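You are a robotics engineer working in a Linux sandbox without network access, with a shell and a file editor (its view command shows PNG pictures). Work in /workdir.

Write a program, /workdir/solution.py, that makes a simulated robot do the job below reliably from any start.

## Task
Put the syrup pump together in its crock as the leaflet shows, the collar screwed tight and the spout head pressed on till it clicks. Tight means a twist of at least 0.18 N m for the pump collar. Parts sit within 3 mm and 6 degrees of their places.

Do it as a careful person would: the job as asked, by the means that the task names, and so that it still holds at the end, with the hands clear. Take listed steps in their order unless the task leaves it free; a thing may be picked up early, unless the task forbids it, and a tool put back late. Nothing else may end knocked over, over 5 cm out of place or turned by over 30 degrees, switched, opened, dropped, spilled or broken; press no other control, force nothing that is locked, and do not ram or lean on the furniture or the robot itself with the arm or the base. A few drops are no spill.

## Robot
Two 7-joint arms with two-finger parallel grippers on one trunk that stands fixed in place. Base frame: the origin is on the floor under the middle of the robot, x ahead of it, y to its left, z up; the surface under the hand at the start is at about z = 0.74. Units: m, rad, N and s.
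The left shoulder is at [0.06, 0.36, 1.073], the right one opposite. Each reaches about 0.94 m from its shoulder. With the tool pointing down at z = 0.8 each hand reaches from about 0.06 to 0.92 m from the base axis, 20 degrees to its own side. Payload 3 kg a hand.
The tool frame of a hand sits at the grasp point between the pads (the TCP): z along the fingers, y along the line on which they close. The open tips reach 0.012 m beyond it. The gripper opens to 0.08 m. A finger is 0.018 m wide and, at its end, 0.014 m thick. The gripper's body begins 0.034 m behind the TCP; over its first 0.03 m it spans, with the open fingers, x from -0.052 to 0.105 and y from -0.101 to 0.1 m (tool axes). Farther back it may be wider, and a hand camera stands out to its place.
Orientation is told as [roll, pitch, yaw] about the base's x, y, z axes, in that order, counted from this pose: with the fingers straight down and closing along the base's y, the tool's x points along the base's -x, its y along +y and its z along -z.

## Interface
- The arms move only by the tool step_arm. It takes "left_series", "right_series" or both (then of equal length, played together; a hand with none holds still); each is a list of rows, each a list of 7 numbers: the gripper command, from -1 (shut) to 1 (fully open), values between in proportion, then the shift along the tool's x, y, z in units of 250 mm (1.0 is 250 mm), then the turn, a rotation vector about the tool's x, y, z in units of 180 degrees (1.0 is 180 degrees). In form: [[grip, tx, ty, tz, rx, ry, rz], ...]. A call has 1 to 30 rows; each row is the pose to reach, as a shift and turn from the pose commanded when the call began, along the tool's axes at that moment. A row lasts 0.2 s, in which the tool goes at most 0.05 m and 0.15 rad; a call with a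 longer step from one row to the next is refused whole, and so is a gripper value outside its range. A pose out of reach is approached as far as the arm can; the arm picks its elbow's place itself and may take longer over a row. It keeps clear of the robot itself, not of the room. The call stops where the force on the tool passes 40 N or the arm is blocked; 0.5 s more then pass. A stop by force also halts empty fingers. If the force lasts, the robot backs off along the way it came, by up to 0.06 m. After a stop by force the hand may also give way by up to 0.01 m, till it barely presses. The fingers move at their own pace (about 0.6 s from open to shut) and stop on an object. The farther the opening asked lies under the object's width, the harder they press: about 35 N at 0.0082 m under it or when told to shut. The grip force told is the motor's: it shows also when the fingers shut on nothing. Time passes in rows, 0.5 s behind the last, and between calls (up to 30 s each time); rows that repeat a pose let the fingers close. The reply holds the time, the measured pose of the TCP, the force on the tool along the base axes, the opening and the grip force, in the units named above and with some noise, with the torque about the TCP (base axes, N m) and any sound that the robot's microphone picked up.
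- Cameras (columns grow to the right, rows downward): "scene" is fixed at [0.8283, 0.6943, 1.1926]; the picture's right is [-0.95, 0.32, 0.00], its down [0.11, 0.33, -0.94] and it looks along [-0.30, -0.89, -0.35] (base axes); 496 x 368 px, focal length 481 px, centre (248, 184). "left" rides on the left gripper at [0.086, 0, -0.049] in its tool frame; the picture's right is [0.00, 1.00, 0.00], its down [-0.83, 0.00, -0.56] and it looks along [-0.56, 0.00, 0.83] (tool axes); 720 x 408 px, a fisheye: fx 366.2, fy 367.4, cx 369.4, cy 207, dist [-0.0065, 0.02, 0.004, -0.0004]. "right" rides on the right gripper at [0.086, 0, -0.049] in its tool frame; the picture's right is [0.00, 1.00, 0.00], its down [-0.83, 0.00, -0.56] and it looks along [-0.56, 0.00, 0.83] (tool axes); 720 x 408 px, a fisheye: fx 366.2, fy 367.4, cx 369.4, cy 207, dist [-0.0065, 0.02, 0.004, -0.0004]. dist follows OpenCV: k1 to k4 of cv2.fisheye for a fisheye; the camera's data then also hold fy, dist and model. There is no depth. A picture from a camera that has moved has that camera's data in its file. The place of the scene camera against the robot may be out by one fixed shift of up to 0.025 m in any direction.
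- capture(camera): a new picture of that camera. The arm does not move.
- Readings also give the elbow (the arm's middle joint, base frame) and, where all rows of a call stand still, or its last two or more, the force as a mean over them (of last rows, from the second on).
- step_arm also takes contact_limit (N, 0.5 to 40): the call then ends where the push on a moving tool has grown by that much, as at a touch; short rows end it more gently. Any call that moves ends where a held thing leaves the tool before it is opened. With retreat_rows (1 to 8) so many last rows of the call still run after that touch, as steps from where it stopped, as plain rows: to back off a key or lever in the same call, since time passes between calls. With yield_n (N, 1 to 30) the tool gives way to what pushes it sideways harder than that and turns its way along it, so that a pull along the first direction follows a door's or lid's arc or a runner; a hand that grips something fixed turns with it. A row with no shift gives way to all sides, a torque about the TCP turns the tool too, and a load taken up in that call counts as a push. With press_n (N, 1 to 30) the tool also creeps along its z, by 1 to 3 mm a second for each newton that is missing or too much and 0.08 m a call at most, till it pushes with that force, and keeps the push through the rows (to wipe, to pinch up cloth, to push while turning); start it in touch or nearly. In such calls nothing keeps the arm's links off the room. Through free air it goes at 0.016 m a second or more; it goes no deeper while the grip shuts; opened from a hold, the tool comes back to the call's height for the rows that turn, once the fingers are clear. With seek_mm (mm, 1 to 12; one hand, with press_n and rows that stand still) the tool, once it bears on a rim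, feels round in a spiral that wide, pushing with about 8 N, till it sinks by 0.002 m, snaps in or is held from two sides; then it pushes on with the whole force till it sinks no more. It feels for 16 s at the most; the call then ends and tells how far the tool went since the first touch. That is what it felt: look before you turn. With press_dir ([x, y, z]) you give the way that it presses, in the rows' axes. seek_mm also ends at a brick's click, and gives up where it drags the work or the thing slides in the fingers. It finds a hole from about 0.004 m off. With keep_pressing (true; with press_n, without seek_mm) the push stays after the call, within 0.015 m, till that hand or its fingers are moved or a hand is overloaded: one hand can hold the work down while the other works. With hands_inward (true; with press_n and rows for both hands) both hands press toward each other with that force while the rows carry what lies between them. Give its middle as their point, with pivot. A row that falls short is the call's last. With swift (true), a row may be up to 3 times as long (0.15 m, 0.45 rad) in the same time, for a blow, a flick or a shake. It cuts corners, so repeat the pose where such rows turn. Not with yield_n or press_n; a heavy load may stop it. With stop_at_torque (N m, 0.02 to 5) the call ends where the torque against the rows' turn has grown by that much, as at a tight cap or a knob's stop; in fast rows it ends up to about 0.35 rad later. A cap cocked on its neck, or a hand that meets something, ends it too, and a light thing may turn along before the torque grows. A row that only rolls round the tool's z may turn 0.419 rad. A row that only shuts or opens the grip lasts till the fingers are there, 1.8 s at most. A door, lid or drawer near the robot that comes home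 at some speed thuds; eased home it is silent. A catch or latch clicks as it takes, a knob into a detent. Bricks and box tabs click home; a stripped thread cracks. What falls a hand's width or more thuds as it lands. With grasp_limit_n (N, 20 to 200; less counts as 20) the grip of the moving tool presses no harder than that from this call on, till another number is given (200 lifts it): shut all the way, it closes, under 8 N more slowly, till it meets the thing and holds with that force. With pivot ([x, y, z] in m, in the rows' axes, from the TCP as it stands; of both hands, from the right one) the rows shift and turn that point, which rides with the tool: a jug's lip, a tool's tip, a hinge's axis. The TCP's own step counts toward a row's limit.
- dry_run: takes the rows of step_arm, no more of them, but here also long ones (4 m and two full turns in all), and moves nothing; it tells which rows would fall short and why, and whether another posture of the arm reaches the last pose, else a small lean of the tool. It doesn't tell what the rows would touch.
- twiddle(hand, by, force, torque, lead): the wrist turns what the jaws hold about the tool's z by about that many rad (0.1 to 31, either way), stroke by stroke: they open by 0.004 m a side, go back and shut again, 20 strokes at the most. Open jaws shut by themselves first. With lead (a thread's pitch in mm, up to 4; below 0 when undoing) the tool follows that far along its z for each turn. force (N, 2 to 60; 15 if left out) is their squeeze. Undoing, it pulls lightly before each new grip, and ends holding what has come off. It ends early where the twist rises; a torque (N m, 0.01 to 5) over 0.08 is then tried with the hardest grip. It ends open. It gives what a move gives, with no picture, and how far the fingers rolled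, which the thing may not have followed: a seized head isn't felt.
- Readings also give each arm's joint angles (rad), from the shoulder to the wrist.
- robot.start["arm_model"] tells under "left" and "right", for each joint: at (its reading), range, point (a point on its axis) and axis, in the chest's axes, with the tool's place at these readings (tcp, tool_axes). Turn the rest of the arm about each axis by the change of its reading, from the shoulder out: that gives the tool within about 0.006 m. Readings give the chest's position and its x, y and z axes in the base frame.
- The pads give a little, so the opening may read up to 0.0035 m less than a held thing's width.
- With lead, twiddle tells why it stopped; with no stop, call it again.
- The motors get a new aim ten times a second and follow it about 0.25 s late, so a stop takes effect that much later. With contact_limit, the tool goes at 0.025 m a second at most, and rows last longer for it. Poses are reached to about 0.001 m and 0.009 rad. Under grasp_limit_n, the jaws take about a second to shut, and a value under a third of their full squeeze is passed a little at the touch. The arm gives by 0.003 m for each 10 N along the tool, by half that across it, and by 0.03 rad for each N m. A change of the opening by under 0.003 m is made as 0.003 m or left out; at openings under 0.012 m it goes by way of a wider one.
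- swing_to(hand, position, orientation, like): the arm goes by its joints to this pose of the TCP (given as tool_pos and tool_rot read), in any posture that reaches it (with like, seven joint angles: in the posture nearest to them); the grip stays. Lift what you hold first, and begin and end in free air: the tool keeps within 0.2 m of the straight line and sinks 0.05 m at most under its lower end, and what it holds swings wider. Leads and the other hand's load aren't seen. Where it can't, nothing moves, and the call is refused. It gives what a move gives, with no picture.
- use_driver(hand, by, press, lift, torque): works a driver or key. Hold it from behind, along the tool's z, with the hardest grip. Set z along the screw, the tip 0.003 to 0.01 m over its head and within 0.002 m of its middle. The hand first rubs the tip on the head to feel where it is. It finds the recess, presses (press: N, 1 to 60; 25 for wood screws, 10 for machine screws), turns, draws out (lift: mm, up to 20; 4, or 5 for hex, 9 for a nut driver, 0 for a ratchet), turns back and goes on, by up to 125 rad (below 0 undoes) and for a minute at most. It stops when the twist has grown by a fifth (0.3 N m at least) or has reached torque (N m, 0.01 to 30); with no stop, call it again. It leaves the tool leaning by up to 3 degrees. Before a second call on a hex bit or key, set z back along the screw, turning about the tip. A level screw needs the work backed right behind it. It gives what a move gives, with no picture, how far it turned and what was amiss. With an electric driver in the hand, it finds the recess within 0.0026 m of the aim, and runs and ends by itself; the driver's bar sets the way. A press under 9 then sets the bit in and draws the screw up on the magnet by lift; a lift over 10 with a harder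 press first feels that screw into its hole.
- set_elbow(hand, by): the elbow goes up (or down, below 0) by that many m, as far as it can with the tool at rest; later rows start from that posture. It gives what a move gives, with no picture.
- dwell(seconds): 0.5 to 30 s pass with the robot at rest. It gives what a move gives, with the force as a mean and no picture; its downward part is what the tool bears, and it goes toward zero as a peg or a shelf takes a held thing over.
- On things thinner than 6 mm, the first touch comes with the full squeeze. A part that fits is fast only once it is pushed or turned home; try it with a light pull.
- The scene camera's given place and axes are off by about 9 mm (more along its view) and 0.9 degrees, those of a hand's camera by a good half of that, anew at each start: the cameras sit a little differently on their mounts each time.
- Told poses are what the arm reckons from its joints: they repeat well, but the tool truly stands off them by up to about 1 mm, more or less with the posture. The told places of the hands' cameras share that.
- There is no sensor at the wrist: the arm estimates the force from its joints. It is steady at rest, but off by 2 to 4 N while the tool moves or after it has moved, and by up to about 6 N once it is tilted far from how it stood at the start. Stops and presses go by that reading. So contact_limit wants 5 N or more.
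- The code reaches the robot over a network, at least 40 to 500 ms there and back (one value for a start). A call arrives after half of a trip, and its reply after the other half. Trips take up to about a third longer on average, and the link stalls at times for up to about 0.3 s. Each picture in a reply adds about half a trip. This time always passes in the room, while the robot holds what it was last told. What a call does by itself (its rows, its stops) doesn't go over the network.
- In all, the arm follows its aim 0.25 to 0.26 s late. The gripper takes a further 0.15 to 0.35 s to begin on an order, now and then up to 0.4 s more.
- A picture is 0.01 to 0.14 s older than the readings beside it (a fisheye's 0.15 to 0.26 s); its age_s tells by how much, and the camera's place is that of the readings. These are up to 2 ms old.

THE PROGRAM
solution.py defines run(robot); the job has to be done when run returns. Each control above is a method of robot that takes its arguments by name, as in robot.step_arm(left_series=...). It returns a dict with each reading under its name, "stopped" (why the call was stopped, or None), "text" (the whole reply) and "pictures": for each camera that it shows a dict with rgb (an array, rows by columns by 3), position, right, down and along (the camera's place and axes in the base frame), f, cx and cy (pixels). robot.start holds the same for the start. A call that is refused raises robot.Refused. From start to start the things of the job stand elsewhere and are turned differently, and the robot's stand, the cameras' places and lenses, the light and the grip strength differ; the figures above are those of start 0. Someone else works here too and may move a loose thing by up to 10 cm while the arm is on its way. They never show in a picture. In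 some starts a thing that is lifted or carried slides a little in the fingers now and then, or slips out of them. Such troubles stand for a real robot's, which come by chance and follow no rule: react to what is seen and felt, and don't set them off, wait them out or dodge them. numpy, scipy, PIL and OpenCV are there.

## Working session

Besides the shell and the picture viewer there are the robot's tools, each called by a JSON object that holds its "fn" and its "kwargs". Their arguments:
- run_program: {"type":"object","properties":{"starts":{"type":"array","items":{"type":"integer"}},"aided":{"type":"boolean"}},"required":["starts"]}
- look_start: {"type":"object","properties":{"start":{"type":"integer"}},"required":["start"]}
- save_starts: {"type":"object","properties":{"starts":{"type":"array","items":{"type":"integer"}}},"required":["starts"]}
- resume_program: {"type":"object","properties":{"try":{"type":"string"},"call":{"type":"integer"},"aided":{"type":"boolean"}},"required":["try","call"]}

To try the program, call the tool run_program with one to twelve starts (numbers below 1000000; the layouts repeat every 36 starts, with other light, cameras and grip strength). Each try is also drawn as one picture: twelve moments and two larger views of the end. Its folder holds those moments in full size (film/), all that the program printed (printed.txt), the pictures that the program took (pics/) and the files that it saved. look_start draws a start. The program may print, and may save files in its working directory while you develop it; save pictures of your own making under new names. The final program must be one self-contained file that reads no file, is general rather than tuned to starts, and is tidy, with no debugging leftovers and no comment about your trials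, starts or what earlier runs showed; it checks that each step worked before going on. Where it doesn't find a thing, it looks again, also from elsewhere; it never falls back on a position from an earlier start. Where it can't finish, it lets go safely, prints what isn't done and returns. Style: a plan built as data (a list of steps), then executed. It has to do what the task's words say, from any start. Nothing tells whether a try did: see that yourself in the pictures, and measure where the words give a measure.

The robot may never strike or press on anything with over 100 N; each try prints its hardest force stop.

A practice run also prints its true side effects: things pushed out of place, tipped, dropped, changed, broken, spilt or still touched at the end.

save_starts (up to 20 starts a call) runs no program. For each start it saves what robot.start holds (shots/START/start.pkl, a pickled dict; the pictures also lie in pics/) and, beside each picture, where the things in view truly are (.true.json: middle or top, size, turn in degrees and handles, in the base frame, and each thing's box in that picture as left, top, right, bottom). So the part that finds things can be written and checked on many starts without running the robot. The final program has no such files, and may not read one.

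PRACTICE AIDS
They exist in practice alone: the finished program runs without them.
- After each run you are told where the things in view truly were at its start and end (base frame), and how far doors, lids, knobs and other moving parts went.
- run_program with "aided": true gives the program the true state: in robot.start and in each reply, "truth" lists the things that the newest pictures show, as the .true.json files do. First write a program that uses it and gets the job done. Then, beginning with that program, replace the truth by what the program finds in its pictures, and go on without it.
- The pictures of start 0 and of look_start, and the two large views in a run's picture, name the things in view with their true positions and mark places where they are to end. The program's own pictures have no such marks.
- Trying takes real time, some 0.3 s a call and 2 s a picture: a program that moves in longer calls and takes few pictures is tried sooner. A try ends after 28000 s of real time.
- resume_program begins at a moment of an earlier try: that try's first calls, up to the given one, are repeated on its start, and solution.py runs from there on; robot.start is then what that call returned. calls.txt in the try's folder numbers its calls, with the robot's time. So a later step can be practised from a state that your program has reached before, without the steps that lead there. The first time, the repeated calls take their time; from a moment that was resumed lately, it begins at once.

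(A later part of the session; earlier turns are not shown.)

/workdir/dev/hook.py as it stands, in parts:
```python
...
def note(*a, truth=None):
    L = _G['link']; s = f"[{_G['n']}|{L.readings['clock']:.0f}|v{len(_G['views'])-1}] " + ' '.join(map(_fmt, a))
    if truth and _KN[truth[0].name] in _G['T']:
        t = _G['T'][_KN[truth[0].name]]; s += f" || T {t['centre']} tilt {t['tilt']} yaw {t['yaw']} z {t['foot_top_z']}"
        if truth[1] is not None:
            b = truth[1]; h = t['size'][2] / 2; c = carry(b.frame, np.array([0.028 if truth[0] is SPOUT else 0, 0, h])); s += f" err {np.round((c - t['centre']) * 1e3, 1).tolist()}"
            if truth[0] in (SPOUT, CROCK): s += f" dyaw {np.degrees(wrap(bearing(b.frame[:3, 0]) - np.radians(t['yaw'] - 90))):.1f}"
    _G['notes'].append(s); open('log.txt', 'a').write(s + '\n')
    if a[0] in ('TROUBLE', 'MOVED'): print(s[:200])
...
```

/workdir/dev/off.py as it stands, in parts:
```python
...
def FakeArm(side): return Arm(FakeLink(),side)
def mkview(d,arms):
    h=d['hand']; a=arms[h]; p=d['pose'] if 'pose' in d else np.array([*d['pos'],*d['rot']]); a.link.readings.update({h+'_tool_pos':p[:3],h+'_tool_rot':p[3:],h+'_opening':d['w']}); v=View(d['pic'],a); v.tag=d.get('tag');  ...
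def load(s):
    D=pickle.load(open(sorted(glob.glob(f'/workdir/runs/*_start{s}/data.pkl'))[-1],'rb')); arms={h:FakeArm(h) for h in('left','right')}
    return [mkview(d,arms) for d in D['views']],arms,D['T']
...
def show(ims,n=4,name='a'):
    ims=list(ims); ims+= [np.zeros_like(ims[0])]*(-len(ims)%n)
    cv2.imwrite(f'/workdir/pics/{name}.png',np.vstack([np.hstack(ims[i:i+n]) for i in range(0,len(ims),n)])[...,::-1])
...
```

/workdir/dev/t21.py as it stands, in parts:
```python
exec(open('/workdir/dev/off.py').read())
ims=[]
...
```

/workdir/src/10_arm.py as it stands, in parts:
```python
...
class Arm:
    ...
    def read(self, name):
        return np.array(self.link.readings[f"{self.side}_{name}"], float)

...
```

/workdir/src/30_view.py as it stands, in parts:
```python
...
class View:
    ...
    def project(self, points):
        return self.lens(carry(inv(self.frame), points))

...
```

```bash
cd /workdir; cut -c1-250 runs/032_start0/log.txt | head -110; echo; cut -c1-250 runs/032_start27/log.txt | sed -n '11,100p'
```

```text
[47|60|v13] calibrated right 0.6058 [0.6012, -0.1057, 0.74]
[87|112|v25] calibrated left 0.5877 [0.6024, -0.106, 0.74]
[87|112|v25] found neck seal 0.8615 0.8145 [0.5704, 0.0628, 0.756]
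[87|112|v25] found barrel 0.8081 0.6341 [0.8789, 0.0138, 0.74]
[87|112|v25] found ball 0.8747 0.7116 [0.7097, 0.1019, 0.74]
[87|112|v25] found spring 0.5946 0.5688 [0.726, 0.1404, 0.74]
[87|112|v25] found plunger 0.6875 0.5826 [0.7405, -0.1522, 0.74]
[87|112|v25] found collar 0.7835 0.795 [0.4928, -0.1514, 0.74]
[87|112|v25] found portion ring 0.8795 0.7596 [0.4512, -0.0545, 0.74]
[87|112|v25] found spout head 0.8077 0.6434 [0.3846, -0.1727, 0.74]
[87|112|v25] stand 32 0.2154
[87|112|v25] stand 28 0.2945
[87|112|v25] grasp neck seal right 0.6718 0
[93|132|v26] confirm neck seal 0.911 [0.568, 0.0638, 0.756] || T [0.568, 0.063, 0.759] tilt 0 yaw -125.0 z [0.756, 0.762] err [-0.0, 0.8, 0.0]
[95|139|v27] confirm neck seal 0.7843 [0.5682, 0.0635, 0.756] || T [0.568, 0.063, 0.759] tilt 0 yaw -125.0 z [0.756, 0.762] err [0.2, 0.5, 0.0]
[100|148|v27] shut neck seal 0.0394
[101|149|v27]   stop step_arm stopped in row 1 (right hand): the force on the tool passed its limit at 40 N (the readings are from after the None [0.5686, 0.0638, 0.7739] [-0.9, -1.4, 6.3] 0.0175
[103|151|v27] lifted neck seal 0.0175
[107|156|v28] crock 0.7195 [-1.2, -2.3, 0.0] || T [0.601, -0.106, 0.809] tilt 0 yaw -135.0 z [0.74, 0.878] err [-0.1, -2.3, -0.0] dyaw 1.0
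[109|158|v29] crock 0.7162 [0.4, 2.8, 0.0] || T [0.601, -0.106, 0.809] tilt 0 yaw -135.0 z [0.74, 0.878] err [0.2, 0.5, -0.0] dyaw 1.0
[113|163|v29]   stop step_arm stopped in row 5 (right hand): the force on the tool changed by as much as was asked; the commanded pose now l None [0.6015, -0.1054, 0.8904] [0.8, 0.4, 1.2] 0.0175
[113|163|v29] lowered neck seal -0.3954 [-0.2, -0.1]
[121|172|v31] inspect neck seal 0.4464 [0.1, -0.8, 0.7] [0.4, 1.0, 0.0] || T [0.601, -0.107, 0.879] tilt 1 yaw -99.0 z [0.875, 0.882] err [0.1, 0.2, -0.3]
[121|172|v31] grasp barrel left 1.626 40.11
[127|185|v32] confirm barrel 0.7515 [0.8782, 0.014, 0.74] || T [0.878, 0.013, 0.796] tilt 0 yaw -125.0 z [0.74, 0.852] err [0.2, 1.0, 0.0]
[129|191|v33] confirm barrel 0.6901 [0.8781, 0.0141, 0.74] || T [0.878, 0.013, 0.796] tilt 0 yaw -125.0 z [0.74, 0.852] err [0.1, 1.1, 0.0]
[137|202|v33] shut barrel 0.0432
[138|204|v33] lifted barrel 0.0432
[142|210|v34] in hand barrel 0.5267 [3.2, -0.0, -2.8] [-0.0, 0.0, -0.0] || T [0.594, -0.099, 1.038] tilt 0 yaw -35.0 z [0.982, 1.094] err [-0.1, -0.0, 4.1]
[142|210|v34] crock 0.7789 [0.9, -0.3, 0.0] || T [0.601, -0.106, 0.809] tilt 0 yaw -135.0 z [0.74, 0.878] err [0.9, -0.4, -0.0] dyaw 1.0
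[144|212|v35] in hand barrel 0.6009 [-3.8, 0.3, 2.9] [-0.1, -0.1, -0.0] || T [0.601, -0.107, 0.954] tilt 0 yaw -34.0 z [0.898, 1.01] err [0.4, -0.7, -0.9]
[144|212|v35] crock 0.7691 [-0.4, -2.2, 0.0] || T [0.601, -0.106, 0.809] tilt 0 yaw -135.0 z [0.74, 0.878] err [0.4, -2.6, -0.0] dyaw 1.0
[149|227|v35]   stop step_arm stopped in row 27 (left hand): the force on the tool changed by as much as was asked; the commanded pose now l None [0.6022, -0.1067, 0.8934] [0.7, 2.8, -0.2] 0.0432
[149|227|v35] lowered barrel 0.1862 [0.3, 0.6]
[157|236|v37] inspect barrel 0.5639 [0.1, -0.3, 1.1] [-0.0, -0.2, 0.0] || T [0.601, -0.107, 0.83] tilt 0 yaw -35.0 z [0.773, 0.886] err [1.1, 0.1, 0.6]
[157|236|v37] grasp ball right 0.9848 11.46
[163|250|v38] confirm ball 0.9221 [0.7087, 0.1016, 0.74] || T [0.709, 0.101, 0.748] tilt 0 yaw 151.0 z [0.74, 0.756] err [-0.3, 0.6, 0.0]
[165|256|v39] confirm ball 0.8709 [0.7097, 0.1011, 0.74] || T [0.709, 0.101, 0.748] tilt 0 yaw 151.0 z [0.74, 0.756] err [0.7, 0.1, 0.0]
[173|267|v39] shut ball 0.0143
[174|268|v39] lifted ball 0.0143
[178|278|v40] in hand ball 0.7235 [-3.4, -0.0, 1.8] [-0.0, 0.0, 0.0] || T [0.602, -0.107, 1.092] tilt 0 yaw -88.0 z [1.084, 1.1] err [2.6, -0.8, -2.5]
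[178|278|v40] crock 0.7654 [-1.6, 0.8, 0.0] || T [0.601, -0.106, 0.809] tilt 0 yaw -135.0 z [0.74, 0.878] err [-0.8, 0.3, -0.0] dyaw 1.0
[180|280|v41] in hand ball 0.8755 [2.1, -0.0, -1.2] [-0.0, 0.0, 0.0] || T [0.598, -0.105, 0.916] tilt 0 yaw -88.0 z [0.908, 0.924] err [0.5, 0.6, -1.2]
[180|280|v41] crock 0.7623 [1.7, 0.5, 0.0] || T [0.601, -0.106, 0.809] tilt 0 yaw -135.0 z [0.74, 0.878] err [0.9, 0.8, -0.0] dyaw 1.0
[184|284|v41] lowered ball 1.559 [1.0, 1.2]
[192|293|v43] inspect ball 0 [0.0, 0.0, 0.0] [0.0, 0.0, 0.0] || T [0.601, -0.107, 0.804] tilt 93 yaw 3.0 z [0.792, 0.815] err [-0.5, 1.0, -1.0]
[192|293|v43] grasp spring left 0.7076 0
[198|304|v44] confirm spring 0.7227 [0.7278, 0.1421, 0.74] || T [0.726, 0.143, 0.765] tilt 0 yaw 23.0 z [0.74, 0.79] err [1.8, -0.9, 0.0]
[200|311|v45] confirm spring 0.6441 [0.7284, 0.1423, 0.74] || T [0.726, 0.143, 0.765] tilt 0 yaw 23.0 z [0.74, 0.79] err [2.4, -0.7, 0.0]
[206|320|v45] shut spring 0.0224
[207|322|v45] lifted spring 0.0224
[211|326|v46] in hand spring 0.8753 [0.5, -0.3, -0.5] [-0.0, 0.0, 0.0] || T [0.598, -0.106, 1.075] tilt 0 yaw 24.0 z [1.049, 1.1] err [1.9, -0.6, -0.0]
[211|326|v46] crock 0.8101 [1.0, -0.9, 0.0] || T [0.601, -0.106, 0.809] tilt 0 yaw -135.0 z [0.74, 0.878] err [0.6, -0.9, -0.0] dyaw 1.0
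[213|328|v47] in hand spring 0.7918 [-1.9, 0.1, 1.5] [-0.0, -0.0, -0.0] || T [0.6, -0.106, 0.93] tilt 0 yaw 25.0 z [0.905, 0.955] err [3.1, -1.2, -1.4]
[213|328|v47] crock 0.6714 [1.8, 0.0, 0.0] || T [0.601, -0.106, 0.809] tilt 0 yaw -135.0 z [0.74, 0.878] err [2.3, -0.9, -0.0] dyaw 1.0
[217|335|v47] lowered spring 0.2498 [-0.2, 0.1]
[225|344|v49] inspect spring 0 [0.0, 0.0, 0.0] [0.0, 0.0, 0.0] || T [0.601, -0.107, 0.826] tilt 0 yaw 23.0 z [0.801, 0.851] err [1.6, 0.4, -1.0]
[225|344|v49] grasp plunger right 0.6554 0
[231|356|v50] confirm plunger 0.8601 [0.7389, -0.1503, 0.74] || T [0.737, -0.151, 0.779] tilt 0 yaw -150.0 z [0.74, 0.819] err [1.9, 0.7, 0.5]
[233|362|v51] confirm plunger 0.8465 [0.7371, -0.15, 0.74] || T [0.737, -0.151, 0.779] tilt 0 yaw -150.0 z [0.74, 0.819] err [0.1, 1.0, 0.5]
[241|373|v51] shut plunger 0.0109
[242|375|v51] lifted plunger 0.0109
[246|379|v52] in hand plunger 0.7322 [-0.9, 0.1, 0.3] [0.1, 0.0, 0.0] || T [0.603, -0.107, 1.074] tilt 0 yaw -134.0 z [1.034, 1.114] err [-0.0, 0.1, -0.5]
[246|379|v52] crock 0.7432 [-1.9, 1.3, 0.0] || T [0.601, -0.106, 0.809] tilt 0 yaw -135.0 z [0.74, 0.878] err [-0.3, 0.6, -0.0] dyaw 1.0
[248|381|v53] in hand plunger 0.7725 [0.2, -0.2, -0.1] [0.0, 0.1, -0.0] || T [0.6, -0.106, 0.945] tilt 0 yaw -134.0 z [0.905, 0.984] err [0.5, -0.1, -0.6]
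[248|381|v53] crock 0.7689 [1.2, 0.1, 0.0] || T [0.601, -0.106, 0.809] tilt 0 yaw -135.0 z [0.74, 0.878] err [0.9, 0.7, -0.0] dyaw 1.0
[252|388|v53]   stop step_arm stopped in row 22 (right hand): the force on the tool changed by as much as was asked; the commanded pose now  None [0.6021, -0.1059, 0.9163] [0.9, -0.3, 1.4] 0.0109
[252|388|v53] lowered plunger -0.3195 [0.5, -0.7]
[260|398|v55] inspect plunger 0.6337 [0.3, 0.3, 0.3] [-0.0, -0.1, -0.0] || T [0.602, -0.106, 0.89] tilt 0 yaw -134.0 z [0.851, 0.93] err [-0.4, 0.7, -0.2]
[260|398|v55] grasp collar right 0.5542 0
[265|408|v56] confirm collar 0.7464 [0.4908, -0.1518, 0.74] || T [0.492, -0.152, 0.752] tilt 0 yaw -26.0 z [0.74, 0.764] err [-1.2, 0.2, 0.0]
[266|414|v56] MOVED pump collar [0.492, -0.152, 0.752] [0.524, -0.24, 0.752] 0
[267|414|v57] confirm collar 0.006791 [0.4936, -0.156, 0.74] || T [0.524, -0.24, 0.752] tilt 0 yaw -20.0 z [0.74, 0.764] err [-30.4, 84.0, 0.0]
[267|414|v57] TROUBLE the collar is not where it was || T [0.524, -0.24, 0.752] tilt 0 yaw -20.0 z [0.74, 0.764]
[313|463|v71] found collar 0.893 0.7576 [0.5249, -0.2399, 0.74]
[313|463|v71] found portion ring 0.8635 0.7739 [0.4509, -0.0552, 0.74]
[313|463|v71] found spout head 0.823 0.6952 [0.384, -0.1731, 0.74]
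[313|463|v71] stand 32 0.1951
[313|463|v71] grasp collar right 0.5395 0
[318|475|v72] confirm collar 0.7879 [0.524, -0.2392, 0.74] || T [0.524, -0.24, 0.752] tilt 0 yaw -20.0 z [0.74, 0.764] err [-0.0, 0.8, 0.0]
[320|482|v73] confirm collar 0.7602 [0.5241, -0.2395, 0.74] || T [0.524, -0.24, 0.752] tilt 0 yaw -20.0 z [0.74, 0.764] err [0.1, 0.5, 0.0]
[326|491|v73] shut collar 0.0529
[327|492|v73] lifted collar 0.0529
[331|498|v74] in hand collar 0.5202 [-0.3, -0.1, 0.0] [0.1, -0.1, -0.0] || T [0.603, -0.107, 1.082] tilt 0 yaw 62.0 z [1.07, 1.094] err [-0.7, 0.8, -0.4]
[331|498|v74] crock 0.7587 [-0.4, 0.5, 0.0] || T [0.601, -0.106, 0.809] tilt 0 yaw -135.0 z [0.74, 0.878] err [0.8, 0.3, -0.0] dyaw -0.5
[333|500|v75] in hand collar 0.4296 [0.4924, 0.0834, -1.4093] [0.3, -0.2, -0.0] || T [0.602, -0.106, 0.961] tilt 0 yaw 62.0 z [0.949, 0.973] err [0.2, -0.0, 1.2]
[333|500|v75] crock 0.6916 [-0.9, 0.1, 0.0] || T [0.601, -0.106, 0.809] tilt 0 yaw -135.0 z [0.74, 0.878] err [-0.2, 0.4, -0.0] dyaw -0.5
[337|509|v75]   stop step_arm stopped in row 30 (right hand): the force on the tool changed by as much as was asked; the commanded pose now  None [0.6008, -0.106, 0.9073] [-0.8, -1.9, -0.3] 0.0529
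[338|510|v75]   stop step_arm stopped in row 3 (right hand): the force on the tool changed by as much as was asked; the commanded pose now l None [0.6008, -0.106, 0.9073] [-0.9, -1.4, -0.2] 0.0529
[338|510|v75] lowered collar 1.546 [0.3, -0.6]
[348|544|v75] twiddle 3.002 None [0.6009, -0.1059, 0.9058] || T [0.601, -0.106, 0.887] tilt 0 yaw -109.0 z [0.875, 0.899]
[349|562|v75] twiddle 3.002 None [0.6006, -0.1057, 0.9043] || T [0.601, -0.106, 0.886] tilt 0 yaw 79.0 z [0.874, 0.898]
[350|582|v75] twiddle 3.002 None [0.601, -0.1052, 0.9036] || T [0.601, -0.106, 0.884] tilt 0 yaw -92.0 z [0.872, 0.896]
[351|610|v75] twiddle 3.002 None [0.6006, -0.1066, 0.9017] || T [0.601, -0.106, 0.883] tilt 0 yaw 97.0 z [0.871, 0.895]
[352|635|v75] twiddle 3.002 None [0.601, -0.1059, 0.8998] || T [0.601, -0.106, 0.881] tilt 0 yaw -74.0 z [0.869, 0.893]
[353|663|v75] twiddle 3.002 None [0.6012, -0.1064, 0.8982] || T [0.601, -0.106, 0.88] tilt 0 yaw 115.0 z [0.868, 0.892]
[354|686|v75]   stop twiddle the twist at the wrist rose to the torque asked for None [0.6012, -0.1061, 0.8981] [-1.1, -1.3, 1.2] 0.0666
[354|686|v75] twiddle 0.716 the twist at the wrist rose to the torque asked for [0.6012, -0.1061, 0.8981] || T [0.601, -0.106, 0.879] tilt 0 yaw 63.0 z [0.867, 0.891]
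[357|695|v75] tight None [-0.2, -0.0, 0.2] || T [0.601, -0.106, 0.879] tilt 0 yaw 52.0 z [0.867, 0.891]
[360|699|v75] TROUBLE the right arm stopped: it fell short || T [0.601, -0.106, 0.879] tilt 0 yaw 52.0 z [0.867, 0.891]
[406|750|v89] found collar 0.5105 0.1722 [1.0264, 0.2397, 0.74]
[406|750|v89] found portion ring 0.8755 0.7481 [0.4522, -0.0561, 0.74]
[406|750|v89] found spout head 0.8384 0.7442 [0.3838, -0.1732, 0.74]
[406|750|v89] stand 32 0.2238
[406|750|v89] TROUBLE the collar is not to be seen || T [0.601, -0.106, 0.879] tilt 0 yaw 52.0 z [0.867, 0.891]
[450|797|v103] found collar 0.3417 0.2668 [0.9724, 0.3145, 0.74]
[450|797|v103] found portion ring 0.8682 0.7658 [0.4519, -0.0562, 0.74]
[450|797|v103] found spout head 0.8395 0.7342 [0.3847, -0.174, 0.74]
[450|797|v103] stand 32 0.2159

[95|122|v27] stand 32 0.3482
[95|122|v27] stand 28 0.2923
[95|122|v27] grasp neck seal left 0.9784 5.73
[100|138|v28] confirm neck seal 0.8867 [0.6778, 0.2156, 0.756] || T [0.676, 0.215, 0.759] tilt 0 yaw -109.0 z [0.756, 0.762] err [1.8, 0.6, 0.0]
[102|145|v29] confirm neck seal 0.6616 [0.6775, 0.2171, 0.756] || T [0.676, 0.215, 0.759] tilt 0 yaw -109.0 z [0.756, 0.762] err [1.5, 2.1, 0.0]
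[110|156|v29] shut neck seal 0.0394
[113|160|v29] lifted neck seal 0.0175
[117|166|v30] crock 0.783 [0.4, -0.5, 0.0] || T [0.636, 0.0, 0.809] tilt 0 yaw -135.0 z [0.74, 0.878] err [1.4, -0.4, -0.0] dyaw 0.0
[119|168|v31] crock 0.7815 [-0.6, 0.5, 0.0] || T [0.636, 0.0, 0.809] tilt 0 yaw -135.0 z [0.74, 0.878] err [0.7, 0.1, -0.0] dyaw 0.0
[123|173|v31]   stop step_arm stopped in row 5 (left hand): the force on the tool changed by as much as was asked; the commanded pose now li None [0.6361, -0.0003, 0.8909] [1.3, -0.7, -0.3] 0.0175
[123|173|v31] lowered neck seal 0.05657 [-0.4, -0.6]
[125|176|v31]   stop step_arm None thud [0.6361, -0.0002, 0.8921] [0.8, -0.4, -0.9] 0.0575
[131|185|v33] inspect neck seal 0.4783 [-1.0, 0.7, -0.7] [-0.0, 0.6, -0.0] || T [0.629, 0.005, 0.756] tilt 180 yaw -18.0 z [0.753, 0.759] err [7.6, -4.4, 121.3]
[131|185|v33] grasp barrel left 0.6913 0
[136|193|v34] confirm barrel 0.8308 [0.7314, 0.1534, 0.74] || T [0.73, 0.154, 0.796] tilt 0 yaw 41.0 z [0.74, 0.852] err [1.4, -0.6, 0.0]
[138|199|v35] confirm barrel 0.7939 [0.731, 0.154, 0.74] || T [0.73, 0.154, 0.796] tilt 0 yaw 41.0 z [0.74, 0.852] err [1.0, -0.0, 0.0]
[144|209|v35] shut barrel 0.0437
[145|210|v35] lifted barrel 0.0437
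[149|215|v36] in hand barrel 0.6089 [-1.0416, 0.419, 1.4428] [-0.0, -0.0, -0.0] || T [0.637, -0.001, 1.04] tilt 1 yaw 86.0 z [0.984, 1.097] err [0.4, -0.2, -0.4]
[149|215|v36] crock 0.7417 [-0.1, 0.5, 0.0] || T [0.636, 0.0, 0.809] tilt 0 yaw -135.0 z [0.74, 0.878] err [1.4, 0.4, -0.0] dyaw 0.0
[151|216|v37] in hand barrel 0.6852 [0.7, -0.1, -0.1] [0.3, -0.1, 0.0] || T [0.637, 0.001, 0.957] tilt 1 yaw 87.0 z [0.901, 1.014] err [0.7, -0.5, -1.0]
[151|216|v37] crock 0.6986 [-0.4, -1.1, 0.0] || T [0.636, 0.0, 0.809] tilt 0 yaw -135.0 z [0.74, 0.878] err [1.0, -0.7, -0.0] dyaw 0.0
[154|230|v37] lowered barrel -1.858 [-0.2, -0.2]
[162|239|v39] inspect barrel 0.5229 [0.2, -0.1, -3.3] [-0.0, 0.2, -0.0] || T [0.636, -0.001, 0.826] tilt 0 yaw 86.0 z [0.77, 0.882] err [1.2, 1.3, 0.2]
[162|239|v39] grasp ball left 0.6056 0
[167|248|v40] confirm ball 0.9733 [0.5027, 0.0674, 0.74] || T [0.502, 0.066, 0.748] tilt 0 yaw -25.0 z [0.74, 0.756] err [0.7, 1.4, 0.0]
[169|255|v41] confirm ball 0.8479 [0.5021, 0.0665, 0.74] || T [0.502, 0.066, 0.748] tilt 0 yaw -25.0 z [0.74, 0.756] err [0.1, 0.5, 0.0]
[177|266|v41] shut ball 0.0146
[178|268|v41] lifted ball 0.0146
[182|273|v42] in hand ball 0.4273 [-1.7, 0.0, 1.8] [0.0, -0.0, -0.0] || T [0.638, 0.0, 1.094] tilt 0 yaw -85.0 z [1.086, 1.102] err [-0.1, -1.1, -2.1]
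[182|273|v42] crock 0.8479 [0.7, 0.7, 0.0] || T [0.636, 0.0, 0.809] tilt 0 yaw -135.0 z [0.74, 0.878] err [1.8, 1.0, -0.0] dyaw 0.0
[184|275|v43] in hand ball 0.5295 [-1.4355, 0.0244, 1.3365] [-0.0, -0.0, -0.0] || T [0.637, 0.003, 0.915] tilt 0 yaw -85.0 z [0.907, 0.923] err [0.6, -3.7, -2.6]
[184|275|v43] crock 0.5932 [-0.9, -1.3, 0.0] || T [0.636, 0.0, 0.809] tilt 0 yaw -135.0 z [0.74, 0.878] err [0.9, -0.3, -0.0] dyaw 0.0
[188|279|v43] lowered ball 0.3083 [0.1, 0.1]
[190|282|v43]   stop step_arm None thud [0.637, 0.0028, 0.9042] [-0.4, -1.5, -0.7] 0.0316
[196|288|v45] inspect ball 0 [0.0, 0.0, 0.0] [0.0, 0.0, 0.0] || T [0.636, 0.0, 0.8] tilt 117 yaw -64.0 z [0.787, 0.813] err [1.8, -0.0, 3.0]
[196|288|v45] grasp spring left 0.8596 5.73
[201|296|v46] confirm spring 0.8903 [0.8458, 0.2556, 0.74] || T [0.845, 0.256, 0.765] tilt 0 yaw -25.0 z [0.74, 0.79] err [0.8, -0.4, 0.0]
[203|303|v47] confirm spring 0.8264 [0.8447, 0.2557, 0.74] || T [0.845, 0.256, 0.765] tilt 0 yaw -25.0 z [0.74, 0.79] err [-0.3, -0.3, 0.0]
[211|314|v47] shut spring 0.0227
[212|315|v47] lifted spring 0.0227
[216|324|v48] in hand spring 0.7237 [-1.9, 0.2, 3.4] [0.1, -0.0, 0.0] || T [0.637, 0.0, 1.075] tilt 0 yaw 126.0 z [1.05, 1.1] err [-1.1, -0.9, -3.2]
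[216|324|v48] crock 0.812 [0.4, 0.2, 0.0] || T [0.636, 0.0, 0.809] tilt 0 yaw -135.0 z [0.74, 0.878] err [2.3, 0.2, -0.0] dyaw 0.0
[218|326|v49] in hand spring 0.7822 [0.5, 0.1, -2.1] [0.0, 0.0, 0.0] || T [0.64, 0.001, 0.934] tilt 1 yaw 125.0 z [0.909, 0.959] err [-1.3, -0.8, -0.5]
[218|326|v49] crock 0.6551 [-1.2, -0.3, 0.0] || T [0.636, 0.0, 0.809] tilt 0 yaw -135.0 z [0.74, 0.878] err [1.1, -0.1, -0.0] dyaw 0.0
[222|333|v49] lowered spring 1.046 [-0.7, 0.1]
[230|344|v51] inspect spring 0 [0.0, 0.0, 0.0] [0.0, 0.0, 0.0] || T [0.637, 0.001, 0.822] tilt 0 yaw 125.0 z [0.797, 0.847] err [0.2, -0.9, 3.0]
[230|344|v51] grasp plunger left 0.7082 0
[235|351|v52] confirm plunger 0.914 [0.7845, 0.2236, 0.74] || T [0.783, 0.223, 0.779] tilt 0 yaw -146.0 z [0.74, 0.819] err [1.5, 0.6, 0.5]
[237|357|v53] confirm plunger 0.8669 [0.783, 0.2242, 0.74] || T [0.783, 0.223, 0.779] tilt 0 yaw -146.0 z [0.74, 0.819] err [0.0, 1.2, 0.5]
[243|367|v53] shut plunger 0.0112
[244|368|v53] lifted plunger 0.0112
[248|373|v54] in hand plunger 0.6797 [-2.8, 0.1, 2.8] [-0.0, -0.1, -0.0] || T [0.637, -0.001, 1.073] tilt 0 yaw 176.0 z [1.034, 1.113] err [0.6, -2.2, -2.4]
[248|373|v54] crock 0.855 [-0.1, 1.0, 0.0] || T [0.636, 0.0, 0.809] tilt 0 yaw -135.0 z [0.74, 0.878] err [1.1, 1.1, -0.0] dyaw 0.0
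[250|374|v55] in hand plunger 0.7815 [1.3675, 0.2647, -0.9121] [0.0, -0.0, -0.0] || T [0.636, 0.004, 0.948] tilt 0 yaw 176.0 z [0.909, 0.988] err [0.9, -0.7, -1.5]
[250|374|v55] crock 0.7559 [-0.4, -0.8, 0.0] || T [0.636, 0.0, 0.809] tilt 0 yaw -135.0 z [0.74, 0.878] err [0.7, 0.3, -0.0] dyaw 0.0
[254|382|v55] lowered plunger -2.861 [0.2, -0.8]
[262|391|v57] inspect plunger 0.6716 [-0.5169, -0.0892, -0.7055] [0.1, -0.3, 0.0] || T [0.636, 0.0, 0.887] tilt 0 yaw 176.0 z [0.847, 0.926] err [0.5, 0.2, 1.8]
[262|391|v57] grasp collar right 0.585 0
[268|402|v58] confirm collar 0.7427 [0.5413, -0.2649, 0.74] || T [0.54, -0.265, 0.752] tilt 0 yaw 128.0 z [0.74, 0.764] err [1.3, 0.1, 0.0]
[270|408|v59] confirm collar 0.7314 [0.5405, -0.2652, 0.74] || T [0.54, -0.265, 0.752] tilt 0 yaw 128.0 z [0.74, 0.764] err [0.5, -0.2, 0.0]
[278|419|v59]   stop step_arm stopped in row 1 (right hand): the force on the tool passed its limit at 44 N (the readings are from after the None [0.5408, -0.2661, 0.7702] [-0.6, 0.8, 2.1] 0.0524
[278|419|v59] shut collar 0.0524
[279|420|v59] lifted collar 0.0524
[283|427|v60] in hand collar 0.4155 [-2.1, -0.2, 0.8] [-0.0, -0.2, 0.0] || T [0.638, 0.001, 1.082] tilt 0 yaw -113.0 z [1.07, 1.094] err [-0.9, 1.5, -1.1]
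[283|427|v60] crock 0.7983 [0.3, -0.3, 0.0] || T [0.636, 0.0, 0.809] tilt 0 yaw -135.0 z [0.74, 0.878] err [1.1, 0.0, -0.0] dyaw 0.0
[285|428|v61] in hand collar 0.4153 [0.1, -0.2, 0.8] [-0.0, -0.2, 0.0] || T [0.638, -0.001, 0.962] tilt 1 yaw -112.0 z [0.95, 0.974] err [-0.6, 1.0, -1.2]
[285|428|v61] crock 0.682 [0.0, 0.4, 0.0] || T [0.636, 0.0, 0.809] tilt 0 yaw -135.0 z [0.74, 0.878] err [1.1, 0.4, -0.0] dyaw 0.0
[289|438|v61]   stop step_arm stopped in row 30 (right hand): the force on the tool changed by as much as was asked; the commanded pose now  None [0.637, 0.0, 0.907] [-0.7, 3.2, -2.0] 0.0522
[289|438|v61] lowered collar -0.8555 [-1.2, 0.6]
[299|467|v61] twiddle 3.002 None [0.6365, -0.0015, 0.9056] || T [0.638, -0.002, 0.876] tilt 0 yaw -111.0 z [0.864, 0.888]
[300|483|v61] twiddle 3.002 None [0.6361, -0.0012, 0.9052] || T [0.637, -0.001, 0.876] tilt 0 yaw -113.0 z [0.864, 0.888]
[301|506|v61] twiddle 3.002 None [0.6377, -0.0027, 0.9049] || T [0.638, -0.002, 0.876] tilt 0 yaw -113.0 z [0.864, 0.888]
[302|522|v61] twiddle 3.002 None [0.6378, -0.0022, 0.9043] || T [0.638, -0.002, 0.876] tilt 0 yaw -113.0 z [0.864, 0.888]
[303|545|v61] twiddle 3.002 None [0.6387, -0.0014, 0.9039] || T [0.638, -0.001, 0.876] tilt 0 yaw -115.0 z [0.864, 0.888]
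[304|567|v61] twiddle 3.002 None [0.6384, -0.0015, 0.9038] || T [0.638, -0.001, 0.876] tilt 0 yaw -115.0 z [0.864, 0.888]
[305|590|v61] twiddle 3.002 None [0.6379, -0.0016, 0.904] || T [0.638, -0.001, 0.876] tilt 0 yaw -116.0 z [0.864, 0.888]
[306|612|v61] twiddle 3.002 None [0.6382, -0.0011, 0.9035] || T [0.637, -0.002, 0.876] tilt 0 yaw -117.0 z [0.864, 0.888]
[307|635|v61] twiddle 3.002 None [0.6359, -0.0012, 0.9032] || T [0.637, -0.002, 0.876] tilt 0 yaw -118.0 z [0.864, 0.888]
[308|658|v61] twiddle 3.002 None [0.637, -0.0033, 0.9038] || T [0.637, -0.002, 0.876] tilt 0 yaw -117.0 z [0.864, 0.888]
[311|666|v61] tight None [-0.0, 0.1, -0.2] || T [0.638, -0.002, 0.876] tilt 0 yaw -119.0 z [0.864, 0.888]
[314|671|v61] TROUBLE the right arm stopped: it fell short || T [0.638, -0.002, 0.876] tilt 0 yaw -119.0 z [0.864, 0.888]
[360|724|v75] found collar 0.4708 0.1901 [1.0527, 0.3333, 0.74]
[360|724|v75] found portion ring 0.8502 0.8392 [0.3117, -0.0318, 0.74]
[360|724|v75] found spout head 0.8251 0.7857 [0.451, -0.1291, 0.74]
[360|724|v75] stand 32 0.2542
[360|724|v75] TROUBLE the collar is not to be seen || T [0.638, -0.002, 0.876] tilt 0 yaw -119.0 z [0.864, 0.888]
[404|772|v89] found collar 0.2812 0.2875 [1.0081, 0.4224, 0.74]
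[404|772|v89] found portion ring 0.8583 0.8506 [0.3116, -0.0317, 0.74]
[404|772|v89] found spout head 0.8128 0.7652 [0.4508, -0.1293, 0.74]
```

```bash
cd /workdir; cat >> dev/off.py <<'E'
def loadr(run):
    D=pickle.load(open(glob.glob(f'/workdir/runs/{run}*/views.pkl')[0],'rb')); arms={h:FakeArm(h) for h in('left','right')}
    for h in arms: arms[h].mount=D['mounts'][h]
    for d in D['views']: d['pic']['rgb']=cv2.imdecode(d['pic']['rgb'],1)
    return [mkview(d,arms) for d in D['views']],arms,D['notes']
def crop(v,P,size=400,zoom=2.5):
    c=v.project(np.array(P,float)); M=np.array([[-zoom,0,size/2+zoom*c[0]],[0,-zoom,size/2+zoom*c[1]]]); return cv2.warpAffine(v.rgb,M,(size,size),flags=cv2.INTER_CUBIC)
def note(*a,**k): pass
E
cat > dev/v.py <<'E'
exec(open('/workdir/dev/off.py').read())
# v.py run zoom idx[:name] ...
ims=[]
for a in sys.argv[1:]:
    if '_start' in a: V,arms,N=loadr(a); continue
    if a.startswith('z'): zoom=float(a[1:]); continue
    i,_,n=a.partition(':'); v=V[int(i)]; P=v.hand[:3,3] if not n else (lambda t:[*t['centre'][:2],t['foot_top_z'][1]])([t for k,t in v.d['T'].items() if n in k][0])
    ims.append(crop(v,P,zoom=zoom)); cv2.putText(ims[-1],a,(4,14),0,0.5,(255,255,0))
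show(ims,min(4,len(ims)))
E
python3 dev/v.py 032_start27 z1.3 29 30 31 32 032_start0 27 28 29 30
```

```text
(no output)
```

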